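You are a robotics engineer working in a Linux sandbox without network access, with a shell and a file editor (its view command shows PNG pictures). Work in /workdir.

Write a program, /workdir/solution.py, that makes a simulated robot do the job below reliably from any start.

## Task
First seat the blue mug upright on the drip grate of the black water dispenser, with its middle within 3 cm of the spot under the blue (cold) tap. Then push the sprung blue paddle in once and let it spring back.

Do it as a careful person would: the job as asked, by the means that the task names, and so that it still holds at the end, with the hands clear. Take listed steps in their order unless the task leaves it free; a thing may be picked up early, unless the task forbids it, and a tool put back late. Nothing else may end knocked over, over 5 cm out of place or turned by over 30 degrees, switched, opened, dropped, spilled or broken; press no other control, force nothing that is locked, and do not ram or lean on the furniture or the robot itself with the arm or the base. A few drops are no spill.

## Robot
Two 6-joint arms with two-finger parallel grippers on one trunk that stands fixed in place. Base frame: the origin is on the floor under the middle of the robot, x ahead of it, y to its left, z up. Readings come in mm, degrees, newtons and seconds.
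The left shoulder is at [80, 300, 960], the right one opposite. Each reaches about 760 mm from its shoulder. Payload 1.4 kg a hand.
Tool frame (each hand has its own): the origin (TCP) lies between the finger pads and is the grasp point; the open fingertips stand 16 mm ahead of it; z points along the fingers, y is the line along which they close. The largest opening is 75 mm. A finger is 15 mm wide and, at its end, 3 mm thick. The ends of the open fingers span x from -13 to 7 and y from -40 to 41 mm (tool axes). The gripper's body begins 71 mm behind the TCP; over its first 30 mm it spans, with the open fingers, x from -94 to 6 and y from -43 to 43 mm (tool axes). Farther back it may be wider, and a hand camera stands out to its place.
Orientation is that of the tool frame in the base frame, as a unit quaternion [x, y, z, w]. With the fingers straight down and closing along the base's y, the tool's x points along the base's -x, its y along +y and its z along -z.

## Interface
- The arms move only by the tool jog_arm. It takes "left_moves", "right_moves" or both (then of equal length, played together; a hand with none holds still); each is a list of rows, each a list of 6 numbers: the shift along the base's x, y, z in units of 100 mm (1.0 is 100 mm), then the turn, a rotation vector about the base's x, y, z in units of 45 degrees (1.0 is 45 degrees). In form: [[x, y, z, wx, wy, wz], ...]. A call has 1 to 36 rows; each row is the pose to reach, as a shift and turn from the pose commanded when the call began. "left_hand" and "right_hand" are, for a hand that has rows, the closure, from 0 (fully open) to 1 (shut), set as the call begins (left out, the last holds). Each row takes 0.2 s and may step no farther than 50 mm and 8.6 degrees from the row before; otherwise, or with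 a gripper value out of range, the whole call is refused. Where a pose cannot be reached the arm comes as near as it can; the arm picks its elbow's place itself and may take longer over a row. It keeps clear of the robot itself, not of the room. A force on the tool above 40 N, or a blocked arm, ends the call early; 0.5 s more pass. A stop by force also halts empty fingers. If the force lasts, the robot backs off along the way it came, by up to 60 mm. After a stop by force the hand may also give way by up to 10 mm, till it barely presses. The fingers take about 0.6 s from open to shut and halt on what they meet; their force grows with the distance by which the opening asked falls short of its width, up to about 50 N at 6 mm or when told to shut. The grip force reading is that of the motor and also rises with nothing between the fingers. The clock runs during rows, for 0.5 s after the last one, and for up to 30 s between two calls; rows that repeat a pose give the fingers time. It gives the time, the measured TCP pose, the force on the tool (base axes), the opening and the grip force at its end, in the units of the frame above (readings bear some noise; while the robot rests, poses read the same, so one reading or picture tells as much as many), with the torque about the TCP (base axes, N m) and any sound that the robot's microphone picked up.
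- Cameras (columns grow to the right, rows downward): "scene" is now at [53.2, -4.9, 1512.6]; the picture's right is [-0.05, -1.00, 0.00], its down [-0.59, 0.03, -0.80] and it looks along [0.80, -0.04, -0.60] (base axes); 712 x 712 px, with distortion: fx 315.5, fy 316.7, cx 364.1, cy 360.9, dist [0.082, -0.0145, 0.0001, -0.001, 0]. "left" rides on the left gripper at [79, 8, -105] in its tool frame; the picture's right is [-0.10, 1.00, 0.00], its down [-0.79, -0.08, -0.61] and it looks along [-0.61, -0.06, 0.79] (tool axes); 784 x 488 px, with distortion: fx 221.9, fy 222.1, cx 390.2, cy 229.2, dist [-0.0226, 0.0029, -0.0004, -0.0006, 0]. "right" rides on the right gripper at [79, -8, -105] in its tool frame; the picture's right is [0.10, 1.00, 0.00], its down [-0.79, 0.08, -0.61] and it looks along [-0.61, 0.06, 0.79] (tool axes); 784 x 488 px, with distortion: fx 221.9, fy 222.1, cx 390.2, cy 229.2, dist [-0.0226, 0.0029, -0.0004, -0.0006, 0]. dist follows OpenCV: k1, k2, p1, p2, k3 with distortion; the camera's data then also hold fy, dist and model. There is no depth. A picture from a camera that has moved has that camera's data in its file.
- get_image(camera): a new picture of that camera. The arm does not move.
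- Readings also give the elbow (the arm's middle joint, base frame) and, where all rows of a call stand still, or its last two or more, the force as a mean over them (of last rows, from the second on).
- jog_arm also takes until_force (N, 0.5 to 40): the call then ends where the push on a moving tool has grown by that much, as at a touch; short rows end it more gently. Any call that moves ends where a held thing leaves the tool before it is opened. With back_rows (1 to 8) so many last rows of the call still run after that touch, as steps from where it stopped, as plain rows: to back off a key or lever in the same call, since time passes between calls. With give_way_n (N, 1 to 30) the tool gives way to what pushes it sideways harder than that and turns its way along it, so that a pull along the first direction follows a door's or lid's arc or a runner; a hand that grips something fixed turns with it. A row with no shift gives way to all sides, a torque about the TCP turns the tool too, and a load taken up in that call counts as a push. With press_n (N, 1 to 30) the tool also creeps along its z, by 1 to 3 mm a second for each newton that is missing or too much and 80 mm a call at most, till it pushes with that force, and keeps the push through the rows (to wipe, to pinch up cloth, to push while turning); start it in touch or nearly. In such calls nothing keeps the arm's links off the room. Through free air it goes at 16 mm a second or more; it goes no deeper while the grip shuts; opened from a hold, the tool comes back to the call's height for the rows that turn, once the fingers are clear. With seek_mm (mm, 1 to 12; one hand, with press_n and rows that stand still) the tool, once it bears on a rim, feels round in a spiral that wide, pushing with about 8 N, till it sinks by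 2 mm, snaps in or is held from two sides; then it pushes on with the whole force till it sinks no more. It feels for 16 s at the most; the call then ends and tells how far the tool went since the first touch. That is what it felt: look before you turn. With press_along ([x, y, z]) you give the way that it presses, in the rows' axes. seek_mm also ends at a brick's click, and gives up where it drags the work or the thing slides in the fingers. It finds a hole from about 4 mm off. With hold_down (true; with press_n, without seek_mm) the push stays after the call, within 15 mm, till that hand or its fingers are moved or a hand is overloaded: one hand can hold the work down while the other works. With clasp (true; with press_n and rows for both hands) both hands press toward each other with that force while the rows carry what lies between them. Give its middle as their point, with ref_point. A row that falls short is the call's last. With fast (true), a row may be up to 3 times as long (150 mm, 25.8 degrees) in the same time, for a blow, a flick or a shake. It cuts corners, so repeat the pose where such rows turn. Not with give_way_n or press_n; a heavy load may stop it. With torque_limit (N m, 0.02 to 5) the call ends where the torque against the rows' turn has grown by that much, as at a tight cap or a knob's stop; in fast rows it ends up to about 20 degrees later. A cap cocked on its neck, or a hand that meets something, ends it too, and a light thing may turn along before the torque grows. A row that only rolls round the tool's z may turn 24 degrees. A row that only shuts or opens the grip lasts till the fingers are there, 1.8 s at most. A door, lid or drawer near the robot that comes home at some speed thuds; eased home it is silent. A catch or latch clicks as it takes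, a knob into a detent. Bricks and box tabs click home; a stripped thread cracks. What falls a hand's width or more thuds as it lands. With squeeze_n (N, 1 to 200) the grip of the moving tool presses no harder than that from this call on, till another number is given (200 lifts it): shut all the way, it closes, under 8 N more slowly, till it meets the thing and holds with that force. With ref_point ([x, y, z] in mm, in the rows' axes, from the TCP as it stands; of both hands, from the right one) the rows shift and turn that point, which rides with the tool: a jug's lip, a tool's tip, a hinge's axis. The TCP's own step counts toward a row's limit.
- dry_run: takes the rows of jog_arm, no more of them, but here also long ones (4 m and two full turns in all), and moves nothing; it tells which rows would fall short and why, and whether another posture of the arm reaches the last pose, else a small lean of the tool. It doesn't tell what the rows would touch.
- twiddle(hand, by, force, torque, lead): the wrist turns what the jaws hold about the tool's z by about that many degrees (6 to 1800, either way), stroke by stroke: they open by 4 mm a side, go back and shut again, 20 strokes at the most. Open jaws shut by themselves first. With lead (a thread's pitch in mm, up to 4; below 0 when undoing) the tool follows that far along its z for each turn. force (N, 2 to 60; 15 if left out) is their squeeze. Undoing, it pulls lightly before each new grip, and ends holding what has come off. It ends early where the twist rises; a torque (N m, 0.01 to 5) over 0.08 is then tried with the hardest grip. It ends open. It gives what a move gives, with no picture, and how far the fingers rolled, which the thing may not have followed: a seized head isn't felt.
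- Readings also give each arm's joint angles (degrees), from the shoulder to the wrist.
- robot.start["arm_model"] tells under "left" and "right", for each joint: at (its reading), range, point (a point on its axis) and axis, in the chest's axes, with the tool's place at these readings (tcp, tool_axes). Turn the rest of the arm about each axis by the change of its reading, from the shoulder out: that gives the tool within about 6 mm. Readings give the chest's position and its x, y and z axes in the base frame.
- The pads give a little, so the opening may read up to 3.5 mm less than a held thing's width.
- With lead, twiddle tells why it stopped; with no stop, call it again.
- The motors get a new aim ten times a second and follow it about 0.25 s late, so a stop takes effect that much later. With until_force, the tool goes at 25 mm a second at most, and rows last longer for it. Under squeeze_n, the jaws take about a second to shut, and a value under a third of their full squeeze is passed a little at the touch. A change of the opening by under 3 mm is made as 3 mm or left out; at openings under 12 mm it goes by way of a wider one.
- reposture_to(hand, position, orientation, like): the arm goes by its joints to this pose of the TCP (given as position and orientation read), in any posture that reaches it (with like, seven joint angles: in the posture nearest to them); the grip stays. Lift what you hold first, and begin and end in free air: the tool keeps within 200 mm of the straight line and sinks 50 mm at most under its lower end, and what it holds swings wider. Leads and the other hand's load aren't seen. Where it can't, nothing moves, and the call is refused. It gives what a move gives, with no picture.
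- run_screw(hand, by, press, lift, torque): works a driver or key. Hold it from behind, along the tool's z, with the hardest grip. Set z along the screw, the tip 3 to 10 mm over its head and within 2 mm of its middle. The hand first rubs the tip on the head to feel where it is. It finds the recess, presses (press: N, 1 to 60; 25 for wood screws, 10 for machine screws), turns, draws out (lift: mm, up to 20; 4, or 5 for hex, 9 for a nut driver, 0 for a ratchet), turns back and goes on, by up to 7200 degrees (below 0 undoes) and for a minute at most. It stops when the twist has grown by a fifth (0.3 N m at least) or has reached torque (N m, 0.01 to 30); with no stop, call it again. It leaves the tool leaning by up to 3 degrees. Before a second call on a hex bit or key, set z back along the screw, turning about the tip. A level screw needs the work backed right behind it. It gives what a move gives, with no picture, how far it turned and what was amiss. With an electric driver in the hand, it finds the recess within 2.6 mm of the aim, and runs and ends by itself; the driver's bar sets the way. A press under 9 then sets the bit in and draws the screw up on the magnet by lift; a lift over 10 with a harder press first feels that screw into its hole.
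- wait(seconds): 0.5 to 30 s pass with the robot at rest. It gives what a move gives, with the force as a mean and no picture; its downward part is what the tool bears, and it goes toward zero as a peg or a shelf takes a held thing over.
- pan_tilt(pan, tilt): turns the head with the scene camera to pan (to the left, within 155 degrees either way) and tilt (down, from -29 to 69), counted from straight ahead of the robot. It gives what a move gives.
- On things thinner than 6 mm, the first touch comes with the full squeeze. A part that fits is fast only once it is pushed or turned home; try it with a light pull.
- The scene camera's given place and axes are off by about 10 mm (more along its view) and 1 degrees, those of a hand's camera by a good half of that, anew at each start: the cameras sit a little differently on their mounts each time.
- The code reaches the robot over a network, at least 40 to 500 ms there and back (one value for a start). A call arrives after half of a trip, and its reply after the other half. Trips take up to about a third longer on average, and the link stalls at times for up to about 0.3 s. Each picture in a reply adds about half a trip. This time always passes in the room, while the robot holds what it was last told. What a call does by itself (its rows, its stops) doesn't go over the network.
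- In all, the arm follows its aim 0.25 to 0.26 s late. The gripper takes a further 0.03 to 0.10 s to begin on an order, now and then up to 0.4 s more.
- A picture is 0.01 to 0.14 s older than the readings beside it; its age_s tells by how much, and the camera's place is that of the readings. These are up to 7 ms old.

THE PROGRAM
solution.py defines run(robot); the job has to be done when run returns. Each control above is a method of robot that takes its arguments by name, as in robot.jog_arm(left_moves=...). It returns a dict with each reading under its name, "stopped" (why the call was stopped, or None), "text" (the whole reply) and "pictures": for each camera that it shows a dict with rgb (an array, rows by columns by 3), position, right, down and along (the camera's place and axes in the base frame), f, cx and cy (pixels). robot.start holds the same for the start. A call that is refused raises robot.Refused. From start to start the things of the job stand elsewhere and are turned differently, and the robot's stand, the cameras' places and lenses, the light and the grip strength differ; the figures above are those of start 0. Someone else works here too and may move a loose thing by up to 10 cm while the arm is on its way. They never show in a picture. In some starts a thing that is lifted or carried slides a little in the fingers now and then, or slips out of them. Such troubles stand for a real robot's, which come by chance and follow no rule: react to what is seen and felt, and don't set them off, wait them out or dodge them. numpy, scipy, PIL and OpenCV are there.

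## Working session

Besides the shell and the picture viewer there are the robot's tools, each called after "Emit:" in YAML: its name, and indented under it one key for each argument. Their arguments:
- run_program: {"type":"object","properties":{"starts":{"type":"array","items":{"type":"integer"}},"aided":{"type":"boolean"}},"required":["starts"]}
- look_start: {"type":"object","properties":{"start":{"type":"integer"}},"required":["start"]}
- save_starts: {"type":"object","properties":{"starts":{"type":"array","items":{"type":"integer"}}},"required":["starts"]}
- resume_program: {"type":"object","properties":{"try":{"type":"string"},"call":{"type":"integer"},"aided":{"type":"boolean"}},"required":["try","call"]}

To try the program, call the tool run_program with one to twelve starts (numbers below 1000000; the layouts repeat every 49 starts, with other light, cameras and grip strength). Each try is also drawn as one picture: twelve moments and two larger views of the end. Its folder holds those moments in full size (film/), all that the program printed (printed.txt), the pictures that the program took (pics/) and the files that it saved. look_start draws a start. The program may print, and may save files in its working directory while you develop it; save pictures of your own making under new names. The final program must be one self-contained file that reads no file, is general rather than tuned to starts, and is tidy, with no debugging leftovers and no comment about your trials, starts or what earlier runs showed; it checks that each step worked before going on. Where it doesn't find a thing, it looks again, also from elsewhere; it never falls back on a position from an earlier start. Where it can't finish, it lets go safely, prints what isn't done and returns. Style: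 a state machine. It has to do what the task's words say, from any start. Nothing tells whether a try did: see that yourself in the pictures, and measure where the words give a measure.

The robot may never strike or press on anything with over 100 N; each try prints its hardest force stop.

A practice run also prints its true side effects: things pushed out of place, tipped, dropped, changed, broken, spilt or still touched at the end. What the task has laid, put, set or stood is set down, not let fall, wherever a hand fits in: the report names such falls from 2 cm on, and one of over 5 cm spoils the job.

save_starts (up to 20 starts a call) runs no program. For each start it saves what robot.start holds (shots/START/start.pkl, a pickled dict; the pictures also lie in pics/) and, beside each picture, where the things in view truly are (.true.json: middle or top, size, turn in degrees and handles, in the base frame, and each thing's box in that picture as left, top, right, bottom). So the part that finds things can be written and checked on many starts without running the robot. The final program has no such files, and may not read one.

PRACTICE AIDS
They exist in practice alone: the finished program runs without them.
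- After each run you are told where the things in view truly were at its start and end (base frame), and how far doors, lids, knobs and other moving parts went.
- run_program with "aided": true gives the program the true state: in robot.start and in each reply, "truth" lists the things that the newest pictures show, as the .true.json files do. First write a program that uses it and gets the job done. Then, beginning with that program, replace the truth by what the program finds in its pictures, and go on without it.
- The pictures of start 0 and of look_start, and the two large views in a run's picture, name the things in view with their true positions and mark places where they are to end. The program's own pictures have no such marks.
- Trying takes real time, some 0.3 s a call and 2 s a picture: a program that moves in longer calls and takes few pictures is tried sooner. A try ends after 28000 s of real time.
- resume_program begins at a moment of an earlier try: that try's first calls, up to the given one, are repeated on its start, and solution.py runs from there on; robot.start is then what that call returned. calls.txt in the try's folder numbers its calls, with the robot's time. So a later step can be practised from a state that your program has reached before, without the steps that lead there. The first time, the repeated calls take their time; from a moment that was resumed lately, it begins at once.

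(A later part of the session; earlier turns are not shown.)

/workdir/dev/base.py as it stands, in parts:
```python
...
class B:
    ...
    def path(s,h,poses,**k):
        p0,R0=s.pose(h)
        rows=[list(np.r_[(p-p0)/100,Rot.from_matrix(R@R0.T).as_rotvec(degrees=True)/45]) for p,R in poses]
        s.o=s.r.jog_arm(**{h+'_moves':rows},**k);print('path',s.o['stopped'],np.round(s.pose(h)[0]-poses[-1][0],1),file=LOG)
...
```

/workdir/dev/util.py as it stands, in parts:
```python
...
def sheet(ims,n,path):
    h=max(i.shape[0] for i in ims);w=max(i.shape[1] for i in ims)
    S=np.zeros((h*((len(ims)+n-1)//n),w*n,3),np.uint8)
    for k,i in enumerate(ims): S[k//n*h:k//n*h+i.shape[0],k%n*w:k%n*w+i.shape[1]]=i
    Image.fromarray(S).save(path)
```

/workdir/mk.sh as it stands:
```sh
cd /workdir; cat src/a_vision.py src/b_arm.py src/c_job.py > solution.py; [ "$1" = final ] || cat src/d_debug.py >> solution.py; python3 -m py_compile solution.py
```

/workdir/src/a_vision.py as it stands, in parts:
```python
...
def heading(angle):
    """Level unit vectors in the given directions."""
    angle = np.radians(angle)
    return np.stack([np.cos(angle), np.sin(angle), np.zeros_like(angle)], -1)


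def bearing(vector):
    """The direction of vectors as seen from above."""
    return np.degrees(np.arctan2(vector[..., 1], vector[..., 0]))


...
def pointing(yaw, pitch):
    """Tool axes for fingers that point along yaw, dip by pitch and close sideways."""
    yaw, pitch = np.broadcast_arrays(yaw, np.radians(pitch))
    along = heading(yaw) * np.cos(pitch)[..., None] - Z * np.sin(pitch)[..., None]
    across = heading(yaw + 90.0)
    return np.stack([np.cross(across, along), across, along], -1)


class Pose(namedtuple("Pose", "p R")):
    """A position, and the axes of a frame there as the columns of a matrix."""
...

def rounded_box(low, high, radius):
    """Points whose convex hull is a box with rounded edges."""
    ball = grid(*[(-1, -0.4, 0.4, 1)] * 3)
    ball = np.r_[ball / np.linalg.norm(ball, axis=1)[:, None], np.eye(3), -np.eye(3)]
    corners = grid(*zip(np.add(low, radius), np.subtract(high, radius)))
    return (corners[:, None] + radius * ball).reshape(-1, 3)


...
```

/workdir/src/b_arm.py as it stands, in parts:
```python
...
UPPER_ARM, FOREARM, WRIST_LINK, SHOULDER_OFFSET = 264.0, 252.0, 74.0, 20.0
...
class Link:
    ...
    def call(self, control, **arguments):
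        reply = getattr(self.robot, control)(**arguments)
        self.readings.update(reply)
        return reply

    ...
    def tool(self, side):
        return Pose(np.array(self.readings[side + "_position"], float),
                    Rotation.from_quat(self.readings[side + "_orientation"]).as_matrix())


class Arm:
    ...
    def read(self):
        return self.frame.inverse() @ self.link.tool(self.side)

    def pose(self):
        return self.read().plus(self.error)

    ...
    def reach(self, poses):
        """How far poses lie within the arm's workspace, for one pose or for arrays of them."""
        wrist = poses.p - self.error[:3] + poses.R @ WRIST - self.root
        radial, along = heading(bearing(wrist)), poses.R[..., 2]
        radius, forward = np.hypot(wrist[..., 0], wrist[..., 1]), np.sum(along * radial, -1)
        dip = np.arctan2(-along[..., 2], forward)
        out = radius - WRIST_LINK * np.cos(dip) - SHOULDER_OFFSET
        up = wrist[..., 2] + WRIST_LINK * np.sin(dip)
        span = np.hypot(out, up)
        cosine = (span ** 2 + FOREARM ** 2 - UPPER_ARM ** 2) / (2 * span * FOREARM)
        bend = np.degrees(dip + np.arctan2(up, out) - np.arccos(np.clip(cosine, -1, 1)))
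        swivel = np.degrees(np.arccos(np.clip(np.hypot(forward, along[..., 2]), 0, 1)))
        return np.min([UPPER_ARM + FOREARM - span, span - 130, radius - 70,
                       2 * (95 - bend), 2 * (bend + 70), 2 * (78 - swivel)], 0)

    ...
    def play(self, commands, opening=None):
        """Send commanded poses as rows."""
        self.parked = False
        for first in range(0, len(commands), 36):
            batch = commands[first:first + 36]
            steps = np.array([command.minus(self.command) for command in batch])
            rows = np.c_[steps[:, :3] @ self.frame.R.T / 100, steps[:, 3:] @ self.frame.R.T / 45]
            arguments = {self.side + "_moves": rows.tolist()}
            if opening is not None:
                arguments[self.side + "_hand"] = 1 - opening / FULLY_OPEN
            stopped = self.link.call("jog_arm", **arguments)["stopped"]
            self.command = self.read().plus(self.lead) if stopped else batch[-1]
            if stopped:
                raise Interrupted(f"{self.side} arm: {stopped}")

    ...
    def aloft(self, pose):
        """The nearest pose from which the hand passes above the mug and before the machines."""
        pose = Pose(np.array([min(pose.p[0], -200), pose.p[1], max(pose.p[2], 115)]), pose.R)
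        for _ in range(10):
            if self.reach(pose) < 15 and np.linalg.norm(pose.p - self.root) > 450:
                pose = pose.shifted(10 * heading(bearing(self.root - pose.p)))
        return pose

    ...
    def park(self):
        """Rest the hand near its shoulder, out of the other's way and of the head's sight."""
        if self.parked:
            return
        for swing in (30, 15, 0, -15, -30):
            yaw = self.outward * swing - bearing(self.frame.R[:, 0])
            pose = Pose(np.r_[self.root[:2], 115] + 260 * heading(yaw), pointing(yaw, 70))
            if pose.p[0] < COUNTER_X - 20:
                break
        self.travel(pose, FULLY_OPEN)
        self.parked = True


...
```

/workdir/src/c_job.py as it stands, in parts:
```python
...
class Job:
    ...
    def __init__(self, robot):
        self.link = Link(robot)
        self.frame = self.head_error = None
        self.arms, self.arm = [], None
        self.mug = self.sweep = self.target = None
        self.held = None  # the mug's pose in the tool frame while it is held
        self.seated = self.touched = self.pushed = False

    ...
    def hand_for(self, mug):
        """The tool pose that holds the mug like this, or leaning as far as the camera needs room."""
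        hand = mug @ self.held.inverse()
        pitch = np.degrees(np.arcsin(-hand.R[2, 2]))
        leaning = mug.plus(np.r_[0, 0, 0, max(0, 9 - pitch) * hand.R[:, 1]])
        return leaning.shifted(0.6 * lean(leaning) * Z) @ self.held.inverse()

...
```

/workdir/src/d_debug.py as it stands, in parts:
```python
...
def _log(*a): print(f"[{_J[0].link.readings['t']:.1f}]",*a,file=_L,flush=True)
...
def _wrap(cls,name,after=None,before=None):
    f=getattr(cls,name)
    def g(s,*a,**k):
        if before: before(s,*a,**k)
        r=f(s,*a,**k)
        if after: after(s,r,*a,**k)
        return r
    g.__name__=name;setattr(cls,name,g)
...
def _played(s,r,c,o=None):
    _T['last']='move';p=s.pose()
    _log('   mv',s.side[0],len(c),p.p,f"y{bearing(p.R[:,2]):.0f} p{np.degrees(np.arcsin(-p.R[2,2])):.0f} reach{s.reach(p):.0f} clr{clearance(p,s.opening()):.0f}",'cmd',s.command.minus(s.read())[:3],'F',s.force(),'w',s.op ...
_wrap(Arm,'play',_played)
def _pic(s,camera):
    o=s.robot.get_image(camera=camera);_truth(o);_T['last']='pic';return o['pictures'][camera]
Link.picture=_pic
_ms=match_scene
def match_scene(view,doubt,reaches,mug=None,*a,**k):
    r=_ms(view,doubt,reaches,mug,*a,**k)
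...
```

```bash
cd /workdir; python3 - <<'E'
p='src/b_arm.py';s=open(p).read()
s=s.replace('''            stopped = self.link.call("jog_arm", **arguments)["stopped"]
''','''            reply = self.link.call("jog_arm", **arguments)
            stopped = reply["stopped"] or ("out of reach" in reply["text"] and "out of reach")
''')
s=s.replace('''        pose = Pose(np.array([min(pose.p[0], -200), pose.p[1], max(pose.p[2], 115)]), pose.R)
''','''        pose = Pose(np.array([min(pose.p[0], -200), pose.p[1], max(pose.p[2], 115)]),
                    pointing(bearing(pose.R[:, 1]) - 90, min(dip(pose), 40)))
''')
s=s.replace("260 * heading(yaw), pointing(yaw, 70))","290 * heading(yaw), pointing(yaw, 40))")
s=s.replace('''        dip = np.arctan2(-along[..., 2], forward)
        out = radius - WRIST_LINK * np.cos(dip) - SHOULDER_OFFSET
        up = wrist[..., 2] + WRIST_LINK * np.sin(dip)''','''        slope = np.arctan2(-along[..., 2], forward)
        out = radius - WRIST_LINK * np.cos(slope) - SHOULDER_OFFSET
        up = wrist[..., 2] + WRIST_LINK * np.sin(slope)''').replace("np.degrees(dip + np.arctan2","np.degrees(slope + np.arctan2")
open(p,'w').write(s)
p='src/a_vision.py';s=open(p).read()
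s=s.replace('''def rounded_box(''','''def dip(tool):
    """How far the fingers point below level."""
    return np.degrees(np.arcsin(np.clip(-tool.R[2, 2], -1, 1)))


def rounded_box(''')
open(p,'w').write(s)
p='src/c_job.py';s=open(p).read()
s=s.replace('''        pitch = np.degrees(np.arcsin(-hand.R[2, 2]))
''','').replace("max(0, 9 - pitch)","max(0, 9 - dip(hand))")
s=s.replace("self.arms, self.arm = [], None","self.arms, self.takers, self.arm = [], [], None")
open(p,'w').write(s)
p='src/d_debug.py';s=open(p).read()
s=s.replace('''_wrap(Arm,'play',_played)''','''_wrap(Arm,'play',_played)
def _called(s,r,c,**k):
    x=[l for l in r['text'].split('\\n') if not l.startswith(('t:','left_','right_','chest','head')) and 'allow a turn' not in l]
    if x or r['stopped']: _log('  !!',r['stopped'],x)
_wrap(Link,'call',_called)''').replace(""",'SHORT' if 'short' in s.link.readings['text'] else '',*[l for l in s.link.readings['text'].split('\\n') if 'sound' in l or 'heard' in l]""","")
open(p,'w').write(s)
E
sh mk.sh
```

```text
(no output)
```

Emit:
run_program:
  starts: [47]
  aided: true

```text
start 47: the program ran to its end; ended at 93 s after 80 calls; force stops 1, the hardest at 40 N; side effects: none; picture: runs/010_start47/film.png
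truly, at the start (base frame, mm): mug middle [506.0, -56.0, 967.0], turned -88.0 degrees; cold water drip grate top [646.0, 24.0, 959.0], turned -88.0 degrees; cold water paddle middle [592.0, 22.0, 1183.0], turned to -0.0 degrees (shut 0.0, open 9.0); cup lid middle [613.0, 357.0, 930.0], turned 100.0 degrees; cup lid middle [613.0, 357.0, 939.0], turned 24.0 degrees; cup lid middle [613.0, 357.0, 948.0], turned 137.0 degrees; cup lid middle [613.0, 357.0, 957.0], turned 83.0 degrees; cup lid middle [613.0, 357.0, 966.0], turned 169.0 degrees; cup lid middle [613.0, 357.0, 975.0], turned -157.0 degrees; cup lid middle [613.0, 357.0, 984.0], turned -57.0 degrees; cup lid middle [613.0, 357.0, 993.0], turned -157.0 degrees; cup lid middle [613.0, 357.0, 1001.0], turned -131.0 degrees; cup lid middle [613.0, 357.0, 1010.0], turned 130.0 degrees; cup lid middle [613.0, 357.0, 1019.0], turned -127.0 degrees; cup lid middle [613.0, 357.0, 1028.0], turned 102.0 degrees; cup lid middle [613.0, 357.0, 1037.0], turned 173.0 degrees
truly, at the end (base frame, mm): mug middle [641.0, 22.0, 1007.0], turned -177.0 degrees; cold water drip grate top [646.0, 24.0, 959.0], turned -88.0 degrees; cold water paddle middle [592.0, 22.0, 1183.0], turned to -0.0 degrees (shut 0.0, open 9.0); cup lid middle [613.0, 357.0, 1073.0], turned -23.0 degrees; cup lid middle [613.0, 357.0, 1064.0], turned -170.0 degrees; cup lid middle [613.0, 357.0, 1055.0], turned -166.0 degrees; cup lid middle [613.0, 357.0, 1046.0], turned 60.0 degrees; cup lid middle [613.0, 357.0, 1037.0], turned 173.0 degrees; cup lid middle [613.0, 357.0, 1028.0], turned 102.0 degrees; cup lid middle [613.0, 357.0, 1019.0], turned -127.0 degrees; cup lid middle [613.0, 357.0, 1010.0], turned 130.0 degrees; cup lid middle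 [613.0, 357.0, 1001.0], turned -131.0 degrees; cup lid middle [613.0, 357.0, 993.0], turned -157.0 degrees; cup lid middle [613.0, 357.0, 984.0], turned -57.0 degrees; cup lid middle [613.0, 357.0, 975.0], turned -157.0 degrees; cup lid middle [613.0, 357.0, 966.0], turned 169.0 degrees
truly, parts that move: cold water paddle turns from 0 (shut) to 9 (open) degrees: -0 at the start, -0 to 9 on the way, -0 at the end; hot water paddle turns from 0 (shut) to 9 (open) degrees: -0 at the start, -0 to -0 on the way, -0 at the end; coffee drawer slides from 0 (shut) to 360 (open) mm: 0 at the start, 0 to 0 on the way, 0 at the end; hot water safety key slides from 0 (shut) to 3 (open) mm: -0 at the start, -0 to -0 on the way, -0 at the end; cup drawer slides from 0 (shut) to 360 (open) mm: 0 at the start, 0 to 0 on the way, 0 at the end; carafe regular key slides from 0 (shut) to 3 (open) mm: -0 at the start, -0 to -0 on the way, -0 at the end; large regular key slides from 0 (shut) to 3 (open) mm: -0 at the start, -0 to -0 on the way, -0 at the end
Push interrupted (right arm: stopped in row 2 (right hand): the force on the tool passed its limit at 40 N (the readings are from after the stop); the commanded pose is now the measured one).
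Done: the mug stands under the cold tap, and the paddle was pushed once.
```

```bash
cd /workdir; cat runs/010_start47/log.txt | cut -c1-230
```

```text
[0.0] STATE survey None  | true [-142.7  -56.1] z-40 a-90 tilt0 pad-0.0
[4.1]    mv l 14 [-315.6  435.2  112.3] y27 p41 reach73 clr158 cmd [4.5 3.  2.7] F [ 1.  -1.6  1.2] w 74.9 
[7.5]    mv r 14 [-345.7 -449.5  109.7] y-32 p40 reach76 clr171 cmd [ 2.3 -1.7  5.3] F [-0.3  2.9 -3.8] w 74.9 
[7.5] STATE search right  | true [-142.7  -56.1] z-40 a-90 tilt0 pad-0.0
[7.5]    fit 1 cold1.00/1.00 hot1.00/1.00 tray0.80/1.00 nose1.00/1.00
[7.5]    fit 2 cold1.00/1.00 hot1.00/1.00 tray0.80/1.00 nose1.00/1.00 mug0.90/1.00
[7.5] STATE decide right  | true [-142.7  -56.1] z-40 a-90 tilt0 pad-0.0
[12.4]    mv r 14 [-255.8  -66.4  112.7] y29 p22 reach141 clr142 cmd [2.6 3.4 2.3] F [-1.  -2.  -1.2] w 74.9 
[12.4]    fit 3 cold1.00/1.00 hot1.00/1.00 tray0.53/1.00 nose0.32/0.32
[12.4]  locate right [ -0.5  -8.6 -13.2  -3.9   1.7   1. ] True
[12.4] STATE turn_mug right (np.float64(-89.14712163693156), 0.25, (35, 20), 30) | true [-142.7  -56.1] z-40 a-90 tilt0 pad-0.0
[14.9]    mv r 8 [-155.8 -179.9   64. ] y54 p30 reach74 clr53 cmd [ 0.9 -0.8 -3.5] F [-3.1  1.3  0.2] w 74.9 
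[14.9]    fit 4 cold0.80/0.80 hot1.00/1.00 tray0.23/1.00 nose0.30/0.30 mug0.77/0.95
[14.9]  see True [-143.9  -58.5  -40. ] a-92 lean0.0 e [-5.2 -2.  -7.9 -1.4  2.   1.2] | true [-142.7  -56.1] z-40 a-90 tilt0 pad-0.0
[16.8]    mv r 3 [-147.2 -167.7   38.5] y53 p29 reach75 clr43 cmd [ 1.   1.5 -5.5] F [-0.3 -0.4  1.9] w 0.0 
[17.6]    mv r 1 [-146.3 -165.3   33.4] y53 p30 reach77 clr39 cmd [ 1.   0.4 -5.3] F [ 0.5 -1.2  1.9] w 0.0 
[19.1]    mv r 5 [-127.6 -138.5    8.1] y53 p31 reach82 clr15 cmd [ 3.1  1.3 -0. ] F [-5.9 -0.9 -0.8] w 0.0 
[19.1]    fit 5 cold0.00/0.00 hot0.00/0.00 tray0.37/1.00 nose0.40/0.40 mug0.69/0.74
[19.1]  see True [-143.   -49.8  -40. ] a-90 lean0.0 e [-4.3 -0.6 -9.3 -1.5  2.3  1. ] | true [-142.7  -56.1] z-40 a-90 tilt0 pad-0.0
[20.4]    mv r 2 [-117.1 -124.3   16.8] y55 p30 reach80 clr21 cmd [-0.3  3.5 -3.1] F [-4.  -0.9 -1.4] w 0.0 
[21.2]    mv r 1 [-122.1 -125.1    8.9] y56 p30 reach80 clr15 cmd [-0.  -0.1  1.3] F [5.3 0.3 1. ] w 0.0 
[22.0]    mv r 1 [-121.7 -127.5    9.2] y55 p30 reach80 clr15 cmd [-0.6 -1.5  4.6] F [ 4.2  1.1 -0.7] w 0.0 
[28.4]    mv r 29 [-215.3  -23.4    8.3] y-19 p30 reach48 clr36 cmd [-0.2  0.2  5.5] F [3.2 4.3 0.3] w 0.0 
[30.1]    mv r 5 [-264.8   -6.1   50. ] y-19 p30 reach43 clr88 cmd [-0.1 -0.8  8.8] F [ 2.4  3.6 -0.7] w 0.0 
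[31.6]    mv r 3 [-265.2   -6.7   53.5] y-19 p30 reach42 clr86 cmd [ 0.3 -0.2  5.3] F [ 0.3 -1.2 -2.7] w 74.9 
[31.6]    fit 6 cold0.32/0.32 hot0.00/0.00 tray0.57/1.00 nose0.70/0.70 mug0.83/0.88
[31.6]  see True [-138.3   -5.1  -40. ] a-167 lean0.0 e [  1.3 -13.3  -6.4  -4.5   2.4   1.5] | true [-137.1   -7. ] z-40 a-166 tilt0 pad-0.0
[31.6] STATE decide right  | true [-137.1   -7. ] z-40 a-166 tilt0 pad-0.0
[31.6] STATE grasp right  | true [-137.1   -7. ] z-40 a-166 tilt0 pad-0.0
[34.1]    mv r 5 [-255.9  -31.1   45.7] y13 p19 reach83 clr79 cmd [-0.1 -2.1  2.3] F [2.2 3.9 1.5] w 74.9 
[34.1]    fit 7 cold1.00/1.00 hot0.68/0.68 tray0.53/1.00 nose0.50/0.50 mug0.98/1.00
[34.1]  see True [-137.2   -5.3  -40. ] a-166 lean0.0 e [  0.7  -7.7 -12.3  -5.    1.5   1.3] | true [-137.1   -7. ] z-40 a-166 tilt0 pad-0.0
[36.3]    mv r 6 [-205.4  -21.7   18.2] y14 p13 reach93 clr49 cmd [ 3.2  0.1 -0.2] F [-4. -3. -1.] w 74.9 
[36.3]    fit 8 cold0.60/0.82 hot0.48/0.52 tray0.50/1.00 nose0.43/0.43 mug0.69/1.00
[36.3]  see True [-136.9   -6.5  -40. ] a-167 lean0.0 e [  1.6  -6.9 -13.5  -4.9   1.2   0.6] | true [-137.1   -7. ] z-40 a-166 tilt0 pad-0.0
[37.4]    mv r 1 [-198.9  -19.4   19.7] y13 p13 reach91 clr50 cmd [ 2.5 -0.5 -1.7] F [-3.2 -2.4  0.2] w 74.9 
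[38.2]    mv r 1 [-196.3  -20.4   17.3] y13 p13 reach91 clr48 cmd [ 2.1  0.1 -0.8] F [-3.5 -4.  -1.6] w 74.9 
[38.2]    fit 9 cold0.56/0.74 hot0.42/0.42 tray0.50/1.00 nose0.37/0.37 mug0.77/1.00
[38.2]  see True [-140.9   -6.8  -40. ] a-166 lean0.0 e [  2.3  -7.3 -13.6  -4.8   1.2   1.2] | true [-137.1   -7. ] z-40 a-166 tilt0 pad-0.0
[39.3]    mv r 1 [-196.3  -19.5   17.5] y14 p13 reach93 clr48 cmd [-1.6 -2.5 -1. ] F [1.5 1.3 0. ] w 74.9 
[40.1]    mv r 1 [-199.8  -21.7   12.9] y14 p14 reach94 clr43 cmd [-1.5 -2.1  4.1] F [ 1.8  2.4 -1.6] w 74.9 
[40.9]    mv r 1 [-200.6  -21.8   20.4] y14 p13 reach94 clr51 cmd [-0.9 -1.8  1.3] F [2.9 3.1 0.1] w 74.9 
[41.7]    mv r 1 [-200.6  -21.8   20. ] y14 p13 reach94 clr51 cmd [-0.4 -1.5 -0.4] F [0.6 0.7 0.9] w 74.9 
[41.7]    fit 10 cold0.74/0.76 hot0.48/0.52 tray0.37/1.00 nose0.43/0.43 mug0.70/1.00
[41.7]  see True [-136.1   -6.2  -40. ] a-166 lean0.0 e [  2.4  -8.2 -13.5  -4.5   1.9   1.8] | true [-137.1   -7. ] z-40 a-166 tilt0 pad-0.0
[42.9]    mv r 1 [-199.3  -23.1   18. ] y14 p13 reach95 clr48 cmd [2.9 0.8 1.5] F [-3.1 -4.4  0.8] w 74.9 
[43.7]    mv r 1 [-195.   -21.2   17.3] y13 p13 reach93 clr48 cmd [2.  1.3 2.3] F [-3.3 -3.4  0.1] w 74.9 
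[45.3]    mv r 3 [-194.5  -20.9   18.3] y13 p13 reach93 clr49 cmd [1.5 1.  1.3] F [-1.5 -1.   0.8] w 13.0 
[45.3] STATE lift right  | true [-136.1   -8. ] z-40 a-166 tilt1 pad-0.0
[47.1]    mv r 6 [-197.4  -24.6   26.4] y13 p13 reach92 clr57 cmd [ 5.4  4.2 37.4] F [ 1.2  0.6 -5.7] w 13.0 | true [-140.3  -11.6] z-37 a-165 tilt3 pad-0.0
[47.9]    mv r 1 [-197.4  -24.6   26.3] y13 p13 reach92 clr56 cmd [ 5.4  4.2 37.5] F [ 1.4  0.6 -6.3] w 13.0 | true [-140.3  -11.6] z-37 a-165 tilt3 pad-0.0
[48.7]    mv r 1 [-196.2  -21.8   30.3] y13 p13 reach92 clr61 cmd [ 6.9  4.7 38.9] F [-0.7 -0.9 -5.8] w 13.0 | true [-139.1   -8.9] z-31 a-166 tilt1 pad-0.0
[48.7]    fit 11 cold0.32/0.36 hot0.00/0.00 tray1.00/1.00 nose0.28/0.28 mug0.71/0.72
[48.7]  hold True [-142.5  -10.3  -29.5] a-166 lean1.1 inhand [ 6.5 -3.3  0.3 -1.8  1.   1.3] e [  2.9  -9.5 -15.5  -5.1   1.6   0.7] | true [-139.1   -8.9] z-31 a-166 tilt1 pad-0.0
[48.7] STATE carry right [10.  0.  0.] a180 lean0.0 | true [-139.1   -8.9] z-31 a-166 tilt1 pad-0.0
[50.4]    mv r 2 [-189.3   -7.9   47.2] y-1 p13 reach55 clr78 cmd [ 5.9  5.3 24.4] F [-3.2 -7.8 -6.1] w 13.0 | true [-130.4   -8.5] z-10 a-179 tilt1 pad-0.0
[51.2]    mv r 1 [-188.1   -5.9   37.4] y-2 p14 reach54 clr68 cmd [ 5.4  4.6 23.4] F [-0.2 -3.5 -2.6] w 13.0 | true [-129.3   -6.5] z-21 a-179 tilt2 pad-0.0
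[52.0]    mv r 1 [-180.1    0.9   35.7] y-2 p13 reach55 clr66 cmd [ 7.3  4.  25.1] F [-3.8 -4.8 -3.6] w 13.0 | true [-122.1    1.3] z-22 a-179 tilt2 pad-0.0
[52.0]    fit 12 cold0.04/0.04 hot0.00/0.00 tray0.97/1.00 nose0.00/0.00 mug0.71/0.72
[52.0]  hold True [-123.7    1.1  -20.8] a180 lean0.2 inhand [ 7.  -3.2  0.2 -1.9  0.7  1.3] e [  6.   -9.4 -13.4  -5.1   1.9   0.7] | true [-122.1    1.3] z-22 a-179 tilt2 pad-0.0
[53.3]    mv r 2 [-169.3    5.1   63.5] y-2 p14 reach55 clr76 cmd [ 6.8 -0.1 33.2] F [-1.5 -1.  -5.1] w 13.0 | true [-115.9    7. ] z3 a-179 tilt2 pad-0.0
[54.1]    mv r 1 [-167.6    0.7   65.3] y-2 p14 reach56 clr76 cmd [ 5.9 -0.3 37.7] F [-0.2  0.7 -6.3] w 13.0 | true [-114.    2.] z3 a-179 tilt2 pad-0.0
[54.9]    mv r 1 [-167.2    0.7   70.9] y-2 p14 reach57 clr79 cmd [ 4.9 -1.  36.8] F [-1.8 -2.4 -6.5] w 13.0 | true [-114.    3.] z10 a-179 tilt2 pad-0.0
[54.9]    fit 13 cold0.04/0.04 hot0.14/0.14 tray0.80/1.00 nose0.00/0.00 mug0.72/0.73
[54.9]  hold True [-115.3    6.2    9.8] a-180 lean1.3 inhand [ 7.5 -3.2 -0.6 -1.9  0.   0.2] e [  5.5  -5.9 -15.   -4.3   1.9   1.8] | true [-114.    3.] z10 a-179 tilt2 pad-0.0
[55.9]    mv r 1 [-165.5    0.4   76. ] y-1 p13 reach60 clr79 cmd [ 3.1 -1.6 31.8] F [ 3.9  6.4 -1.7] w 13.0 | true [-111.1   -1.1] z17 a-179 tilt1 pad-0.0
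[56.7]    mv r 1 [-167.7   -0.9   69.9] y-1 p13 reach60 clr78 cmd [ 2.6 -1.6 33.1] F [ 2.8  4.5 -2.5] w 13.0 | true [-113.2   -3.1] z11 a-179 tilt2 pad-0.0
[58.3]    mv r 5 [-130.7   -4.5   74.9] y-1 p13 reach67 clr54 cmd [ 7.8  2.  27.6] F [-6.2 -5.3 -5.1] w 13.0 | true [-76.3  -5.7] z17 a-180 tilt1 pad-0.0
[59.1]    mv r 1 [-127.    -1.3   70. ] y-0 p13 reach68 clr49 cmd [ 8.   2.  28.3] F [-5.5 -5.7 -3.9] w 13.0 | true [-73.2  -2.5] z11 a-179 tilt1 pad-0.0
[60.7]    mv r 5 [-85.9  -1.2  70.6] y-0 p13 reach75 clr38 cmd [ 8.4  1.9 27.9] F [-6.8 -6.  -5.3] w 13.0 | true [-32.1  -1.9] z11 a-179 tilt2 pad-0.0
[62.3]    mv r 5 [-43.8  -0.5  69.3] y-0 p14 reach70 clr18 cmd [ 7.6  1.1 29.5] F [-8.5 -6.4 -5. ] w 13.0 | true [ 9.9 -1.4] z8 a-179 tilt2 pad-0.0
[62.3]    fit 14 cold0.00/0.00 hot0.02/0.02 tray0.00/0.33 nose0.00/0.00 mug0.71/0.73
[62.3]  hold True [8.3 1.4 8.6] a-180 lean2.1 inhand [ 7.7 -3.3 -0.9 -2.1 -1.   0.4] e [  5.   -6.  -16.   -3.9   2.    1.6] | true [ 9.9 -1.4] z8 a-179 tilt2 pad-0.0
[62.3] STATE set_down right  | true [ 9.9 -1.4] z8 a-179 tilt2 pad-0.0
[63.8]    mv r 3 [-41.8  -0.5  61.2] y-0 p13 reach74 clr18 cmd [ 4.7  1.4 25. ] F [ 0.3  0.9 -3.3] w 13.0 | true [13.  -0.5] z2 a-179 tilt1 pad-0.0
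[65.4]    mv r 5 [-43.2   1.7  55.7] y-0 p12 reach80 clr19 cmd [-1.2 -2.4 -1.6] F [3.5 3.2 2. ] w 13.0 | true [13.9 -1.5] z0 a-179 tilt0 pad-0.0
[66.2]    mv r 1 [-43.3   2.1  55.9] y-0 p12 reach80 clr19 cmd [ 0.1 -0.4 -0.2] F [-0.2 -0.9  0.2] w 13.0 | true [13.9 -1.5] z0 a-179 tilt0 pad-0.0
[67.6]    mv r 3 [-43.3   2.   55.9] y-0 p12 reach80 clr19 cmd [ 0.1 -0.3 -0.2] F [ 1.1  2.6 -1.2] w 35.9 
[67.6] STATE look_again right  | true [13.9 -1.5] z0 a-179 tilt0 pad-0.0
[69.2]    mv r 5 [-100.8    2.    48.4] y-1 p12 reach71 clr15 cmd [-2.5  0.5  7.5] F [4.6 4.3 0.6] w 35.9 
[70.2]    mv r 2 [-128.8   -0.4   72.6] y-1 p26 reach78 clr67 cmd [-2.   2.6 10.8] F [ 0.3  0.1 -3.7] w 74.9 
[70.2]    fit 15 cold0.34/0.34 hot0.00/0.00 tray0.87/1.00 nose0.00/0.00 mug0.91/1.00
[70.2]  see True [18.1 -0.5  0. ] a-179 lean0.0 e [  6.  -12.1 -12.7  -4.6   2.1   1.6] | true [13.9 -1.5] z0 a-179 tilt0 pad-0.0
[70.2] STATE decide right  | true [13.9 -1.5] z0 a-179 tilt0 pad-0.0
[70.2] STATE push right  | true [13.9 -1.5] z0 a-179 tilt0 pad-0.0
[73.1]    mv r 10 [-153.6   -3.3  185.9] y-0 p-8 reach58 clr77 cmd [ 3.3  3.3 -1.2] F [-4.9 -5.9 -2. ] w 74.9 
[73.1]    fit 16 cold1.00/1.00 hot0.78/0.78 tray0.00/0.00 nose0.00/0.00
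[73.1]  paddle 0.0 tip [-77.6   4.6   1.1] F [-4.9 -5.9 -2. ] e [  6.7  -3.9 -13.4  -4.9   0.2   0.6]  pad-0.0
[75.2]    mv r 6 [-87.2  -0.6 188.6] y-0 p-8 reach71 clr10 cmd [ 2.   0.6 -3.8] F [-5.9 -5.9 -0.9] w 0.0 
[75.9]    mv r 1 [-85.8   0.2 184.5] y-0 p-8 reach71 clr9 cmd [ 2.3  0.3 -3.2] F [-4.4 -2.8  0.5] w 0.0 
[75.9]    fit 17 cold0.30/0.46 hot1.00/1.00 tray0.00/0.00 nose0.00/0.00
[75.9]  paddle 0.0 tip [-12.4   0.5   2.8] F [-4.4 -2.8  0.5] e [ 4.9 -3.6 -9.6 -5.5  2.7  0.7]  pad-0.0
[77.0]    mv r 1 [-83.    0.4 186.3] y-0 p-10 reach73 clr6 cmd [ 1.7 -0.3 -8.1] F [3.6 3.8 1.7] w 0.0 
[77.8]    mv r 1 [-82.5   1.2 175.1] y0 p-8 reach72 clr6 cmd [-0.9 -1.5  1.7] F [4.1 5.1 0.7] w 0.0 
[78.6]    mv r 1 [-83.8   0.8 173. ] y0 p-7 reach72 clr7 cmd [-2.1 -2.1 12.5] F [-0.2  0.5 -3.1] w 0.0 
[80.2]    mv r 5 [-66.7  -3.1 192. ] y-1 p-8 reach73 clr-10 cmd [ 9.4  1.8 -6.5] F [-12.6  -6.6  -2. ] w 0.0 
[80.2]    fit 18 cold0.30/0.46 hot1.00/1.00 tray0.00/0.00 nose0.00/0.00
[80.2]  paddle 2.0 tip [ 5.8 -3.4  7.3] F [-12.6  -6.6  -2. ] e [ 2.2 -3.2 -9.5 -5.5  2.9 -0.6] 0 pad3.5
[81.6]   !! None ['heard: thud']
[81.6]    mv r 3 [-59.4  -3.1 192. ] y-1 p-8 reach74 clr-17 cmd [ 17.1   4.5 -13.9] F [-19.   -5.3  -0.4] w 0.0 
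[81.6]    fit 19 cold0.26/0.44 hot1.00/1.00 tray0.00/0.00 nose0.00/0.00
[81.6]  paddle 7.5 tip [15.6 -3.2  7.5] F [-19.   -5.3  -0.4] e [ 2.  -3.  -9.3 -5.3  2.9 -0.6] 0 pad9.0
[82.8]    mv r 2 [-59.   -3.4 191.3] y-1 p-8 reach74 clr-18 cmd [ 22.2   7.6 -20.7] F [-25.6  -8.4  -0.8] w 0.0 
[82.8]    fit 20 cold0.26/0.44 hot1.00/1.00 tray0.00/0.00 nose0.00/0.00
[82.8]  paddle 7.5 tip [15.7 -3.2  7.6] F [-25.6  -8.4  -0.8] e [ 1.4 -2.4 -8.4 -5.4  2.8 -0.5] 0 pad9.0
[84.3]   !! stopped in row 2 (right hand): the force on the tool passed its limit at 40 N (the readings are from after the stop); the commanded pose is now the measured one ['stops so far: 1, the hardest at 40 N', 'stopped in row 
[87.3]   !! None ['stops so far: 1, the hardest at 40 N']
[87.3]    mv r 12 [-166.    -5.9  201.1] y-2 p-9 reach52 clr89 cmd [ 15.7   5.9 -16.4] F [4.  4.3 0.6] w 0.0 
[88.9]   !! None ['stops so far: 1, the hardest at 40 N']
[88.9]    mv r 3 [-166.4   -6.7  200.9] y-2 p-9 reach53 clr88 cmd [ 16.1   6.7 -16.2] F [ 3.2  3.2 -0.8] w 74.9 
[88.9]    fit 21 cold1.00/1.00 hot0.90/0.94 tray0.00/0.00 nose0.00/0.00
[88.9]  paddle -3.2 tip [-87.2  -8.4  15.3] F [ 3.2  3.2 -0.8] e [ 5.3 -3.4 -9.7 -5.6  2.3 -0.8]  pad-0.0
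[88.9] STATE search right  | true [13.9 -1.5] z0 a-179 tilt0 pad-0.0
[93.1]   !! None ['stops so far: 1, the hardest at 40 N']
[93.1]    mv r 17 [-344.8 -452.3  117.4] y-32 p39 reach71 clr176 cmd [ 1.3  1.1 -2.4] F [ 0.8  1.9 -0.2] w 74.9 
[93.1]    fit 22 cold1.00/1.00 hot1.00/1.00 tray1.00/1.00 nose1.00/1.00
[93.1]    fit 23 cold1.00/1.00 hot1.00/1.00 tray1.00/1.00 nose1.00/1.00 mug1.00/1.00
[93.1] STATE decide right  | true [13.9 -1.5] z0 a-179 tilt0 pad-0.0
[93.1] STATE finish right  | true [13.9 -1.5] z0 a-179 tilt0 pad-0.0
[93.1] END [13.1 -0.3  0. ] a-179 lean0.0 | true [13.9 -1.5] z0 a-179 tilt0 pad-0.0 cpu 6
```

View /workdir/runs/010_start47/film.png

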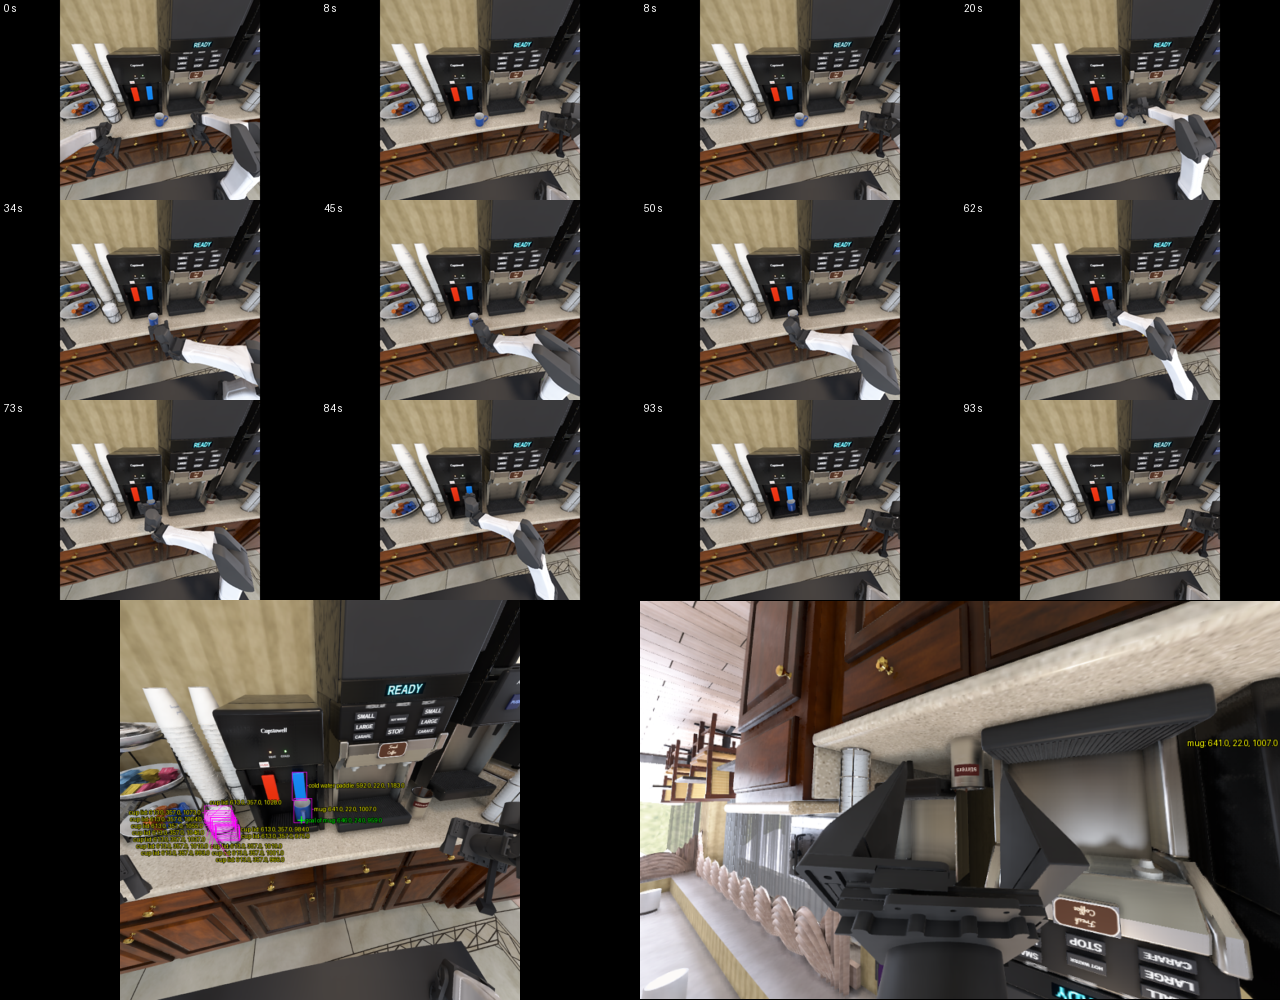

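```bash
cd /workdir; cat > dev/sh.py <<'E'
import sys; sys.path[:0]=['/workdir/dev']
from util import *
d=sys.argv[1]
sheet([np.array(Image.open(f'/workdir/runs/{d}/dbg{int(n):03d}.jpg')) for n in sys.argv[2:]],2,'/workdir/dev/o.png')
E
python3 dev/sh.py 010_start47 5 8 9 11 14 19
```

```text
(no output)
```

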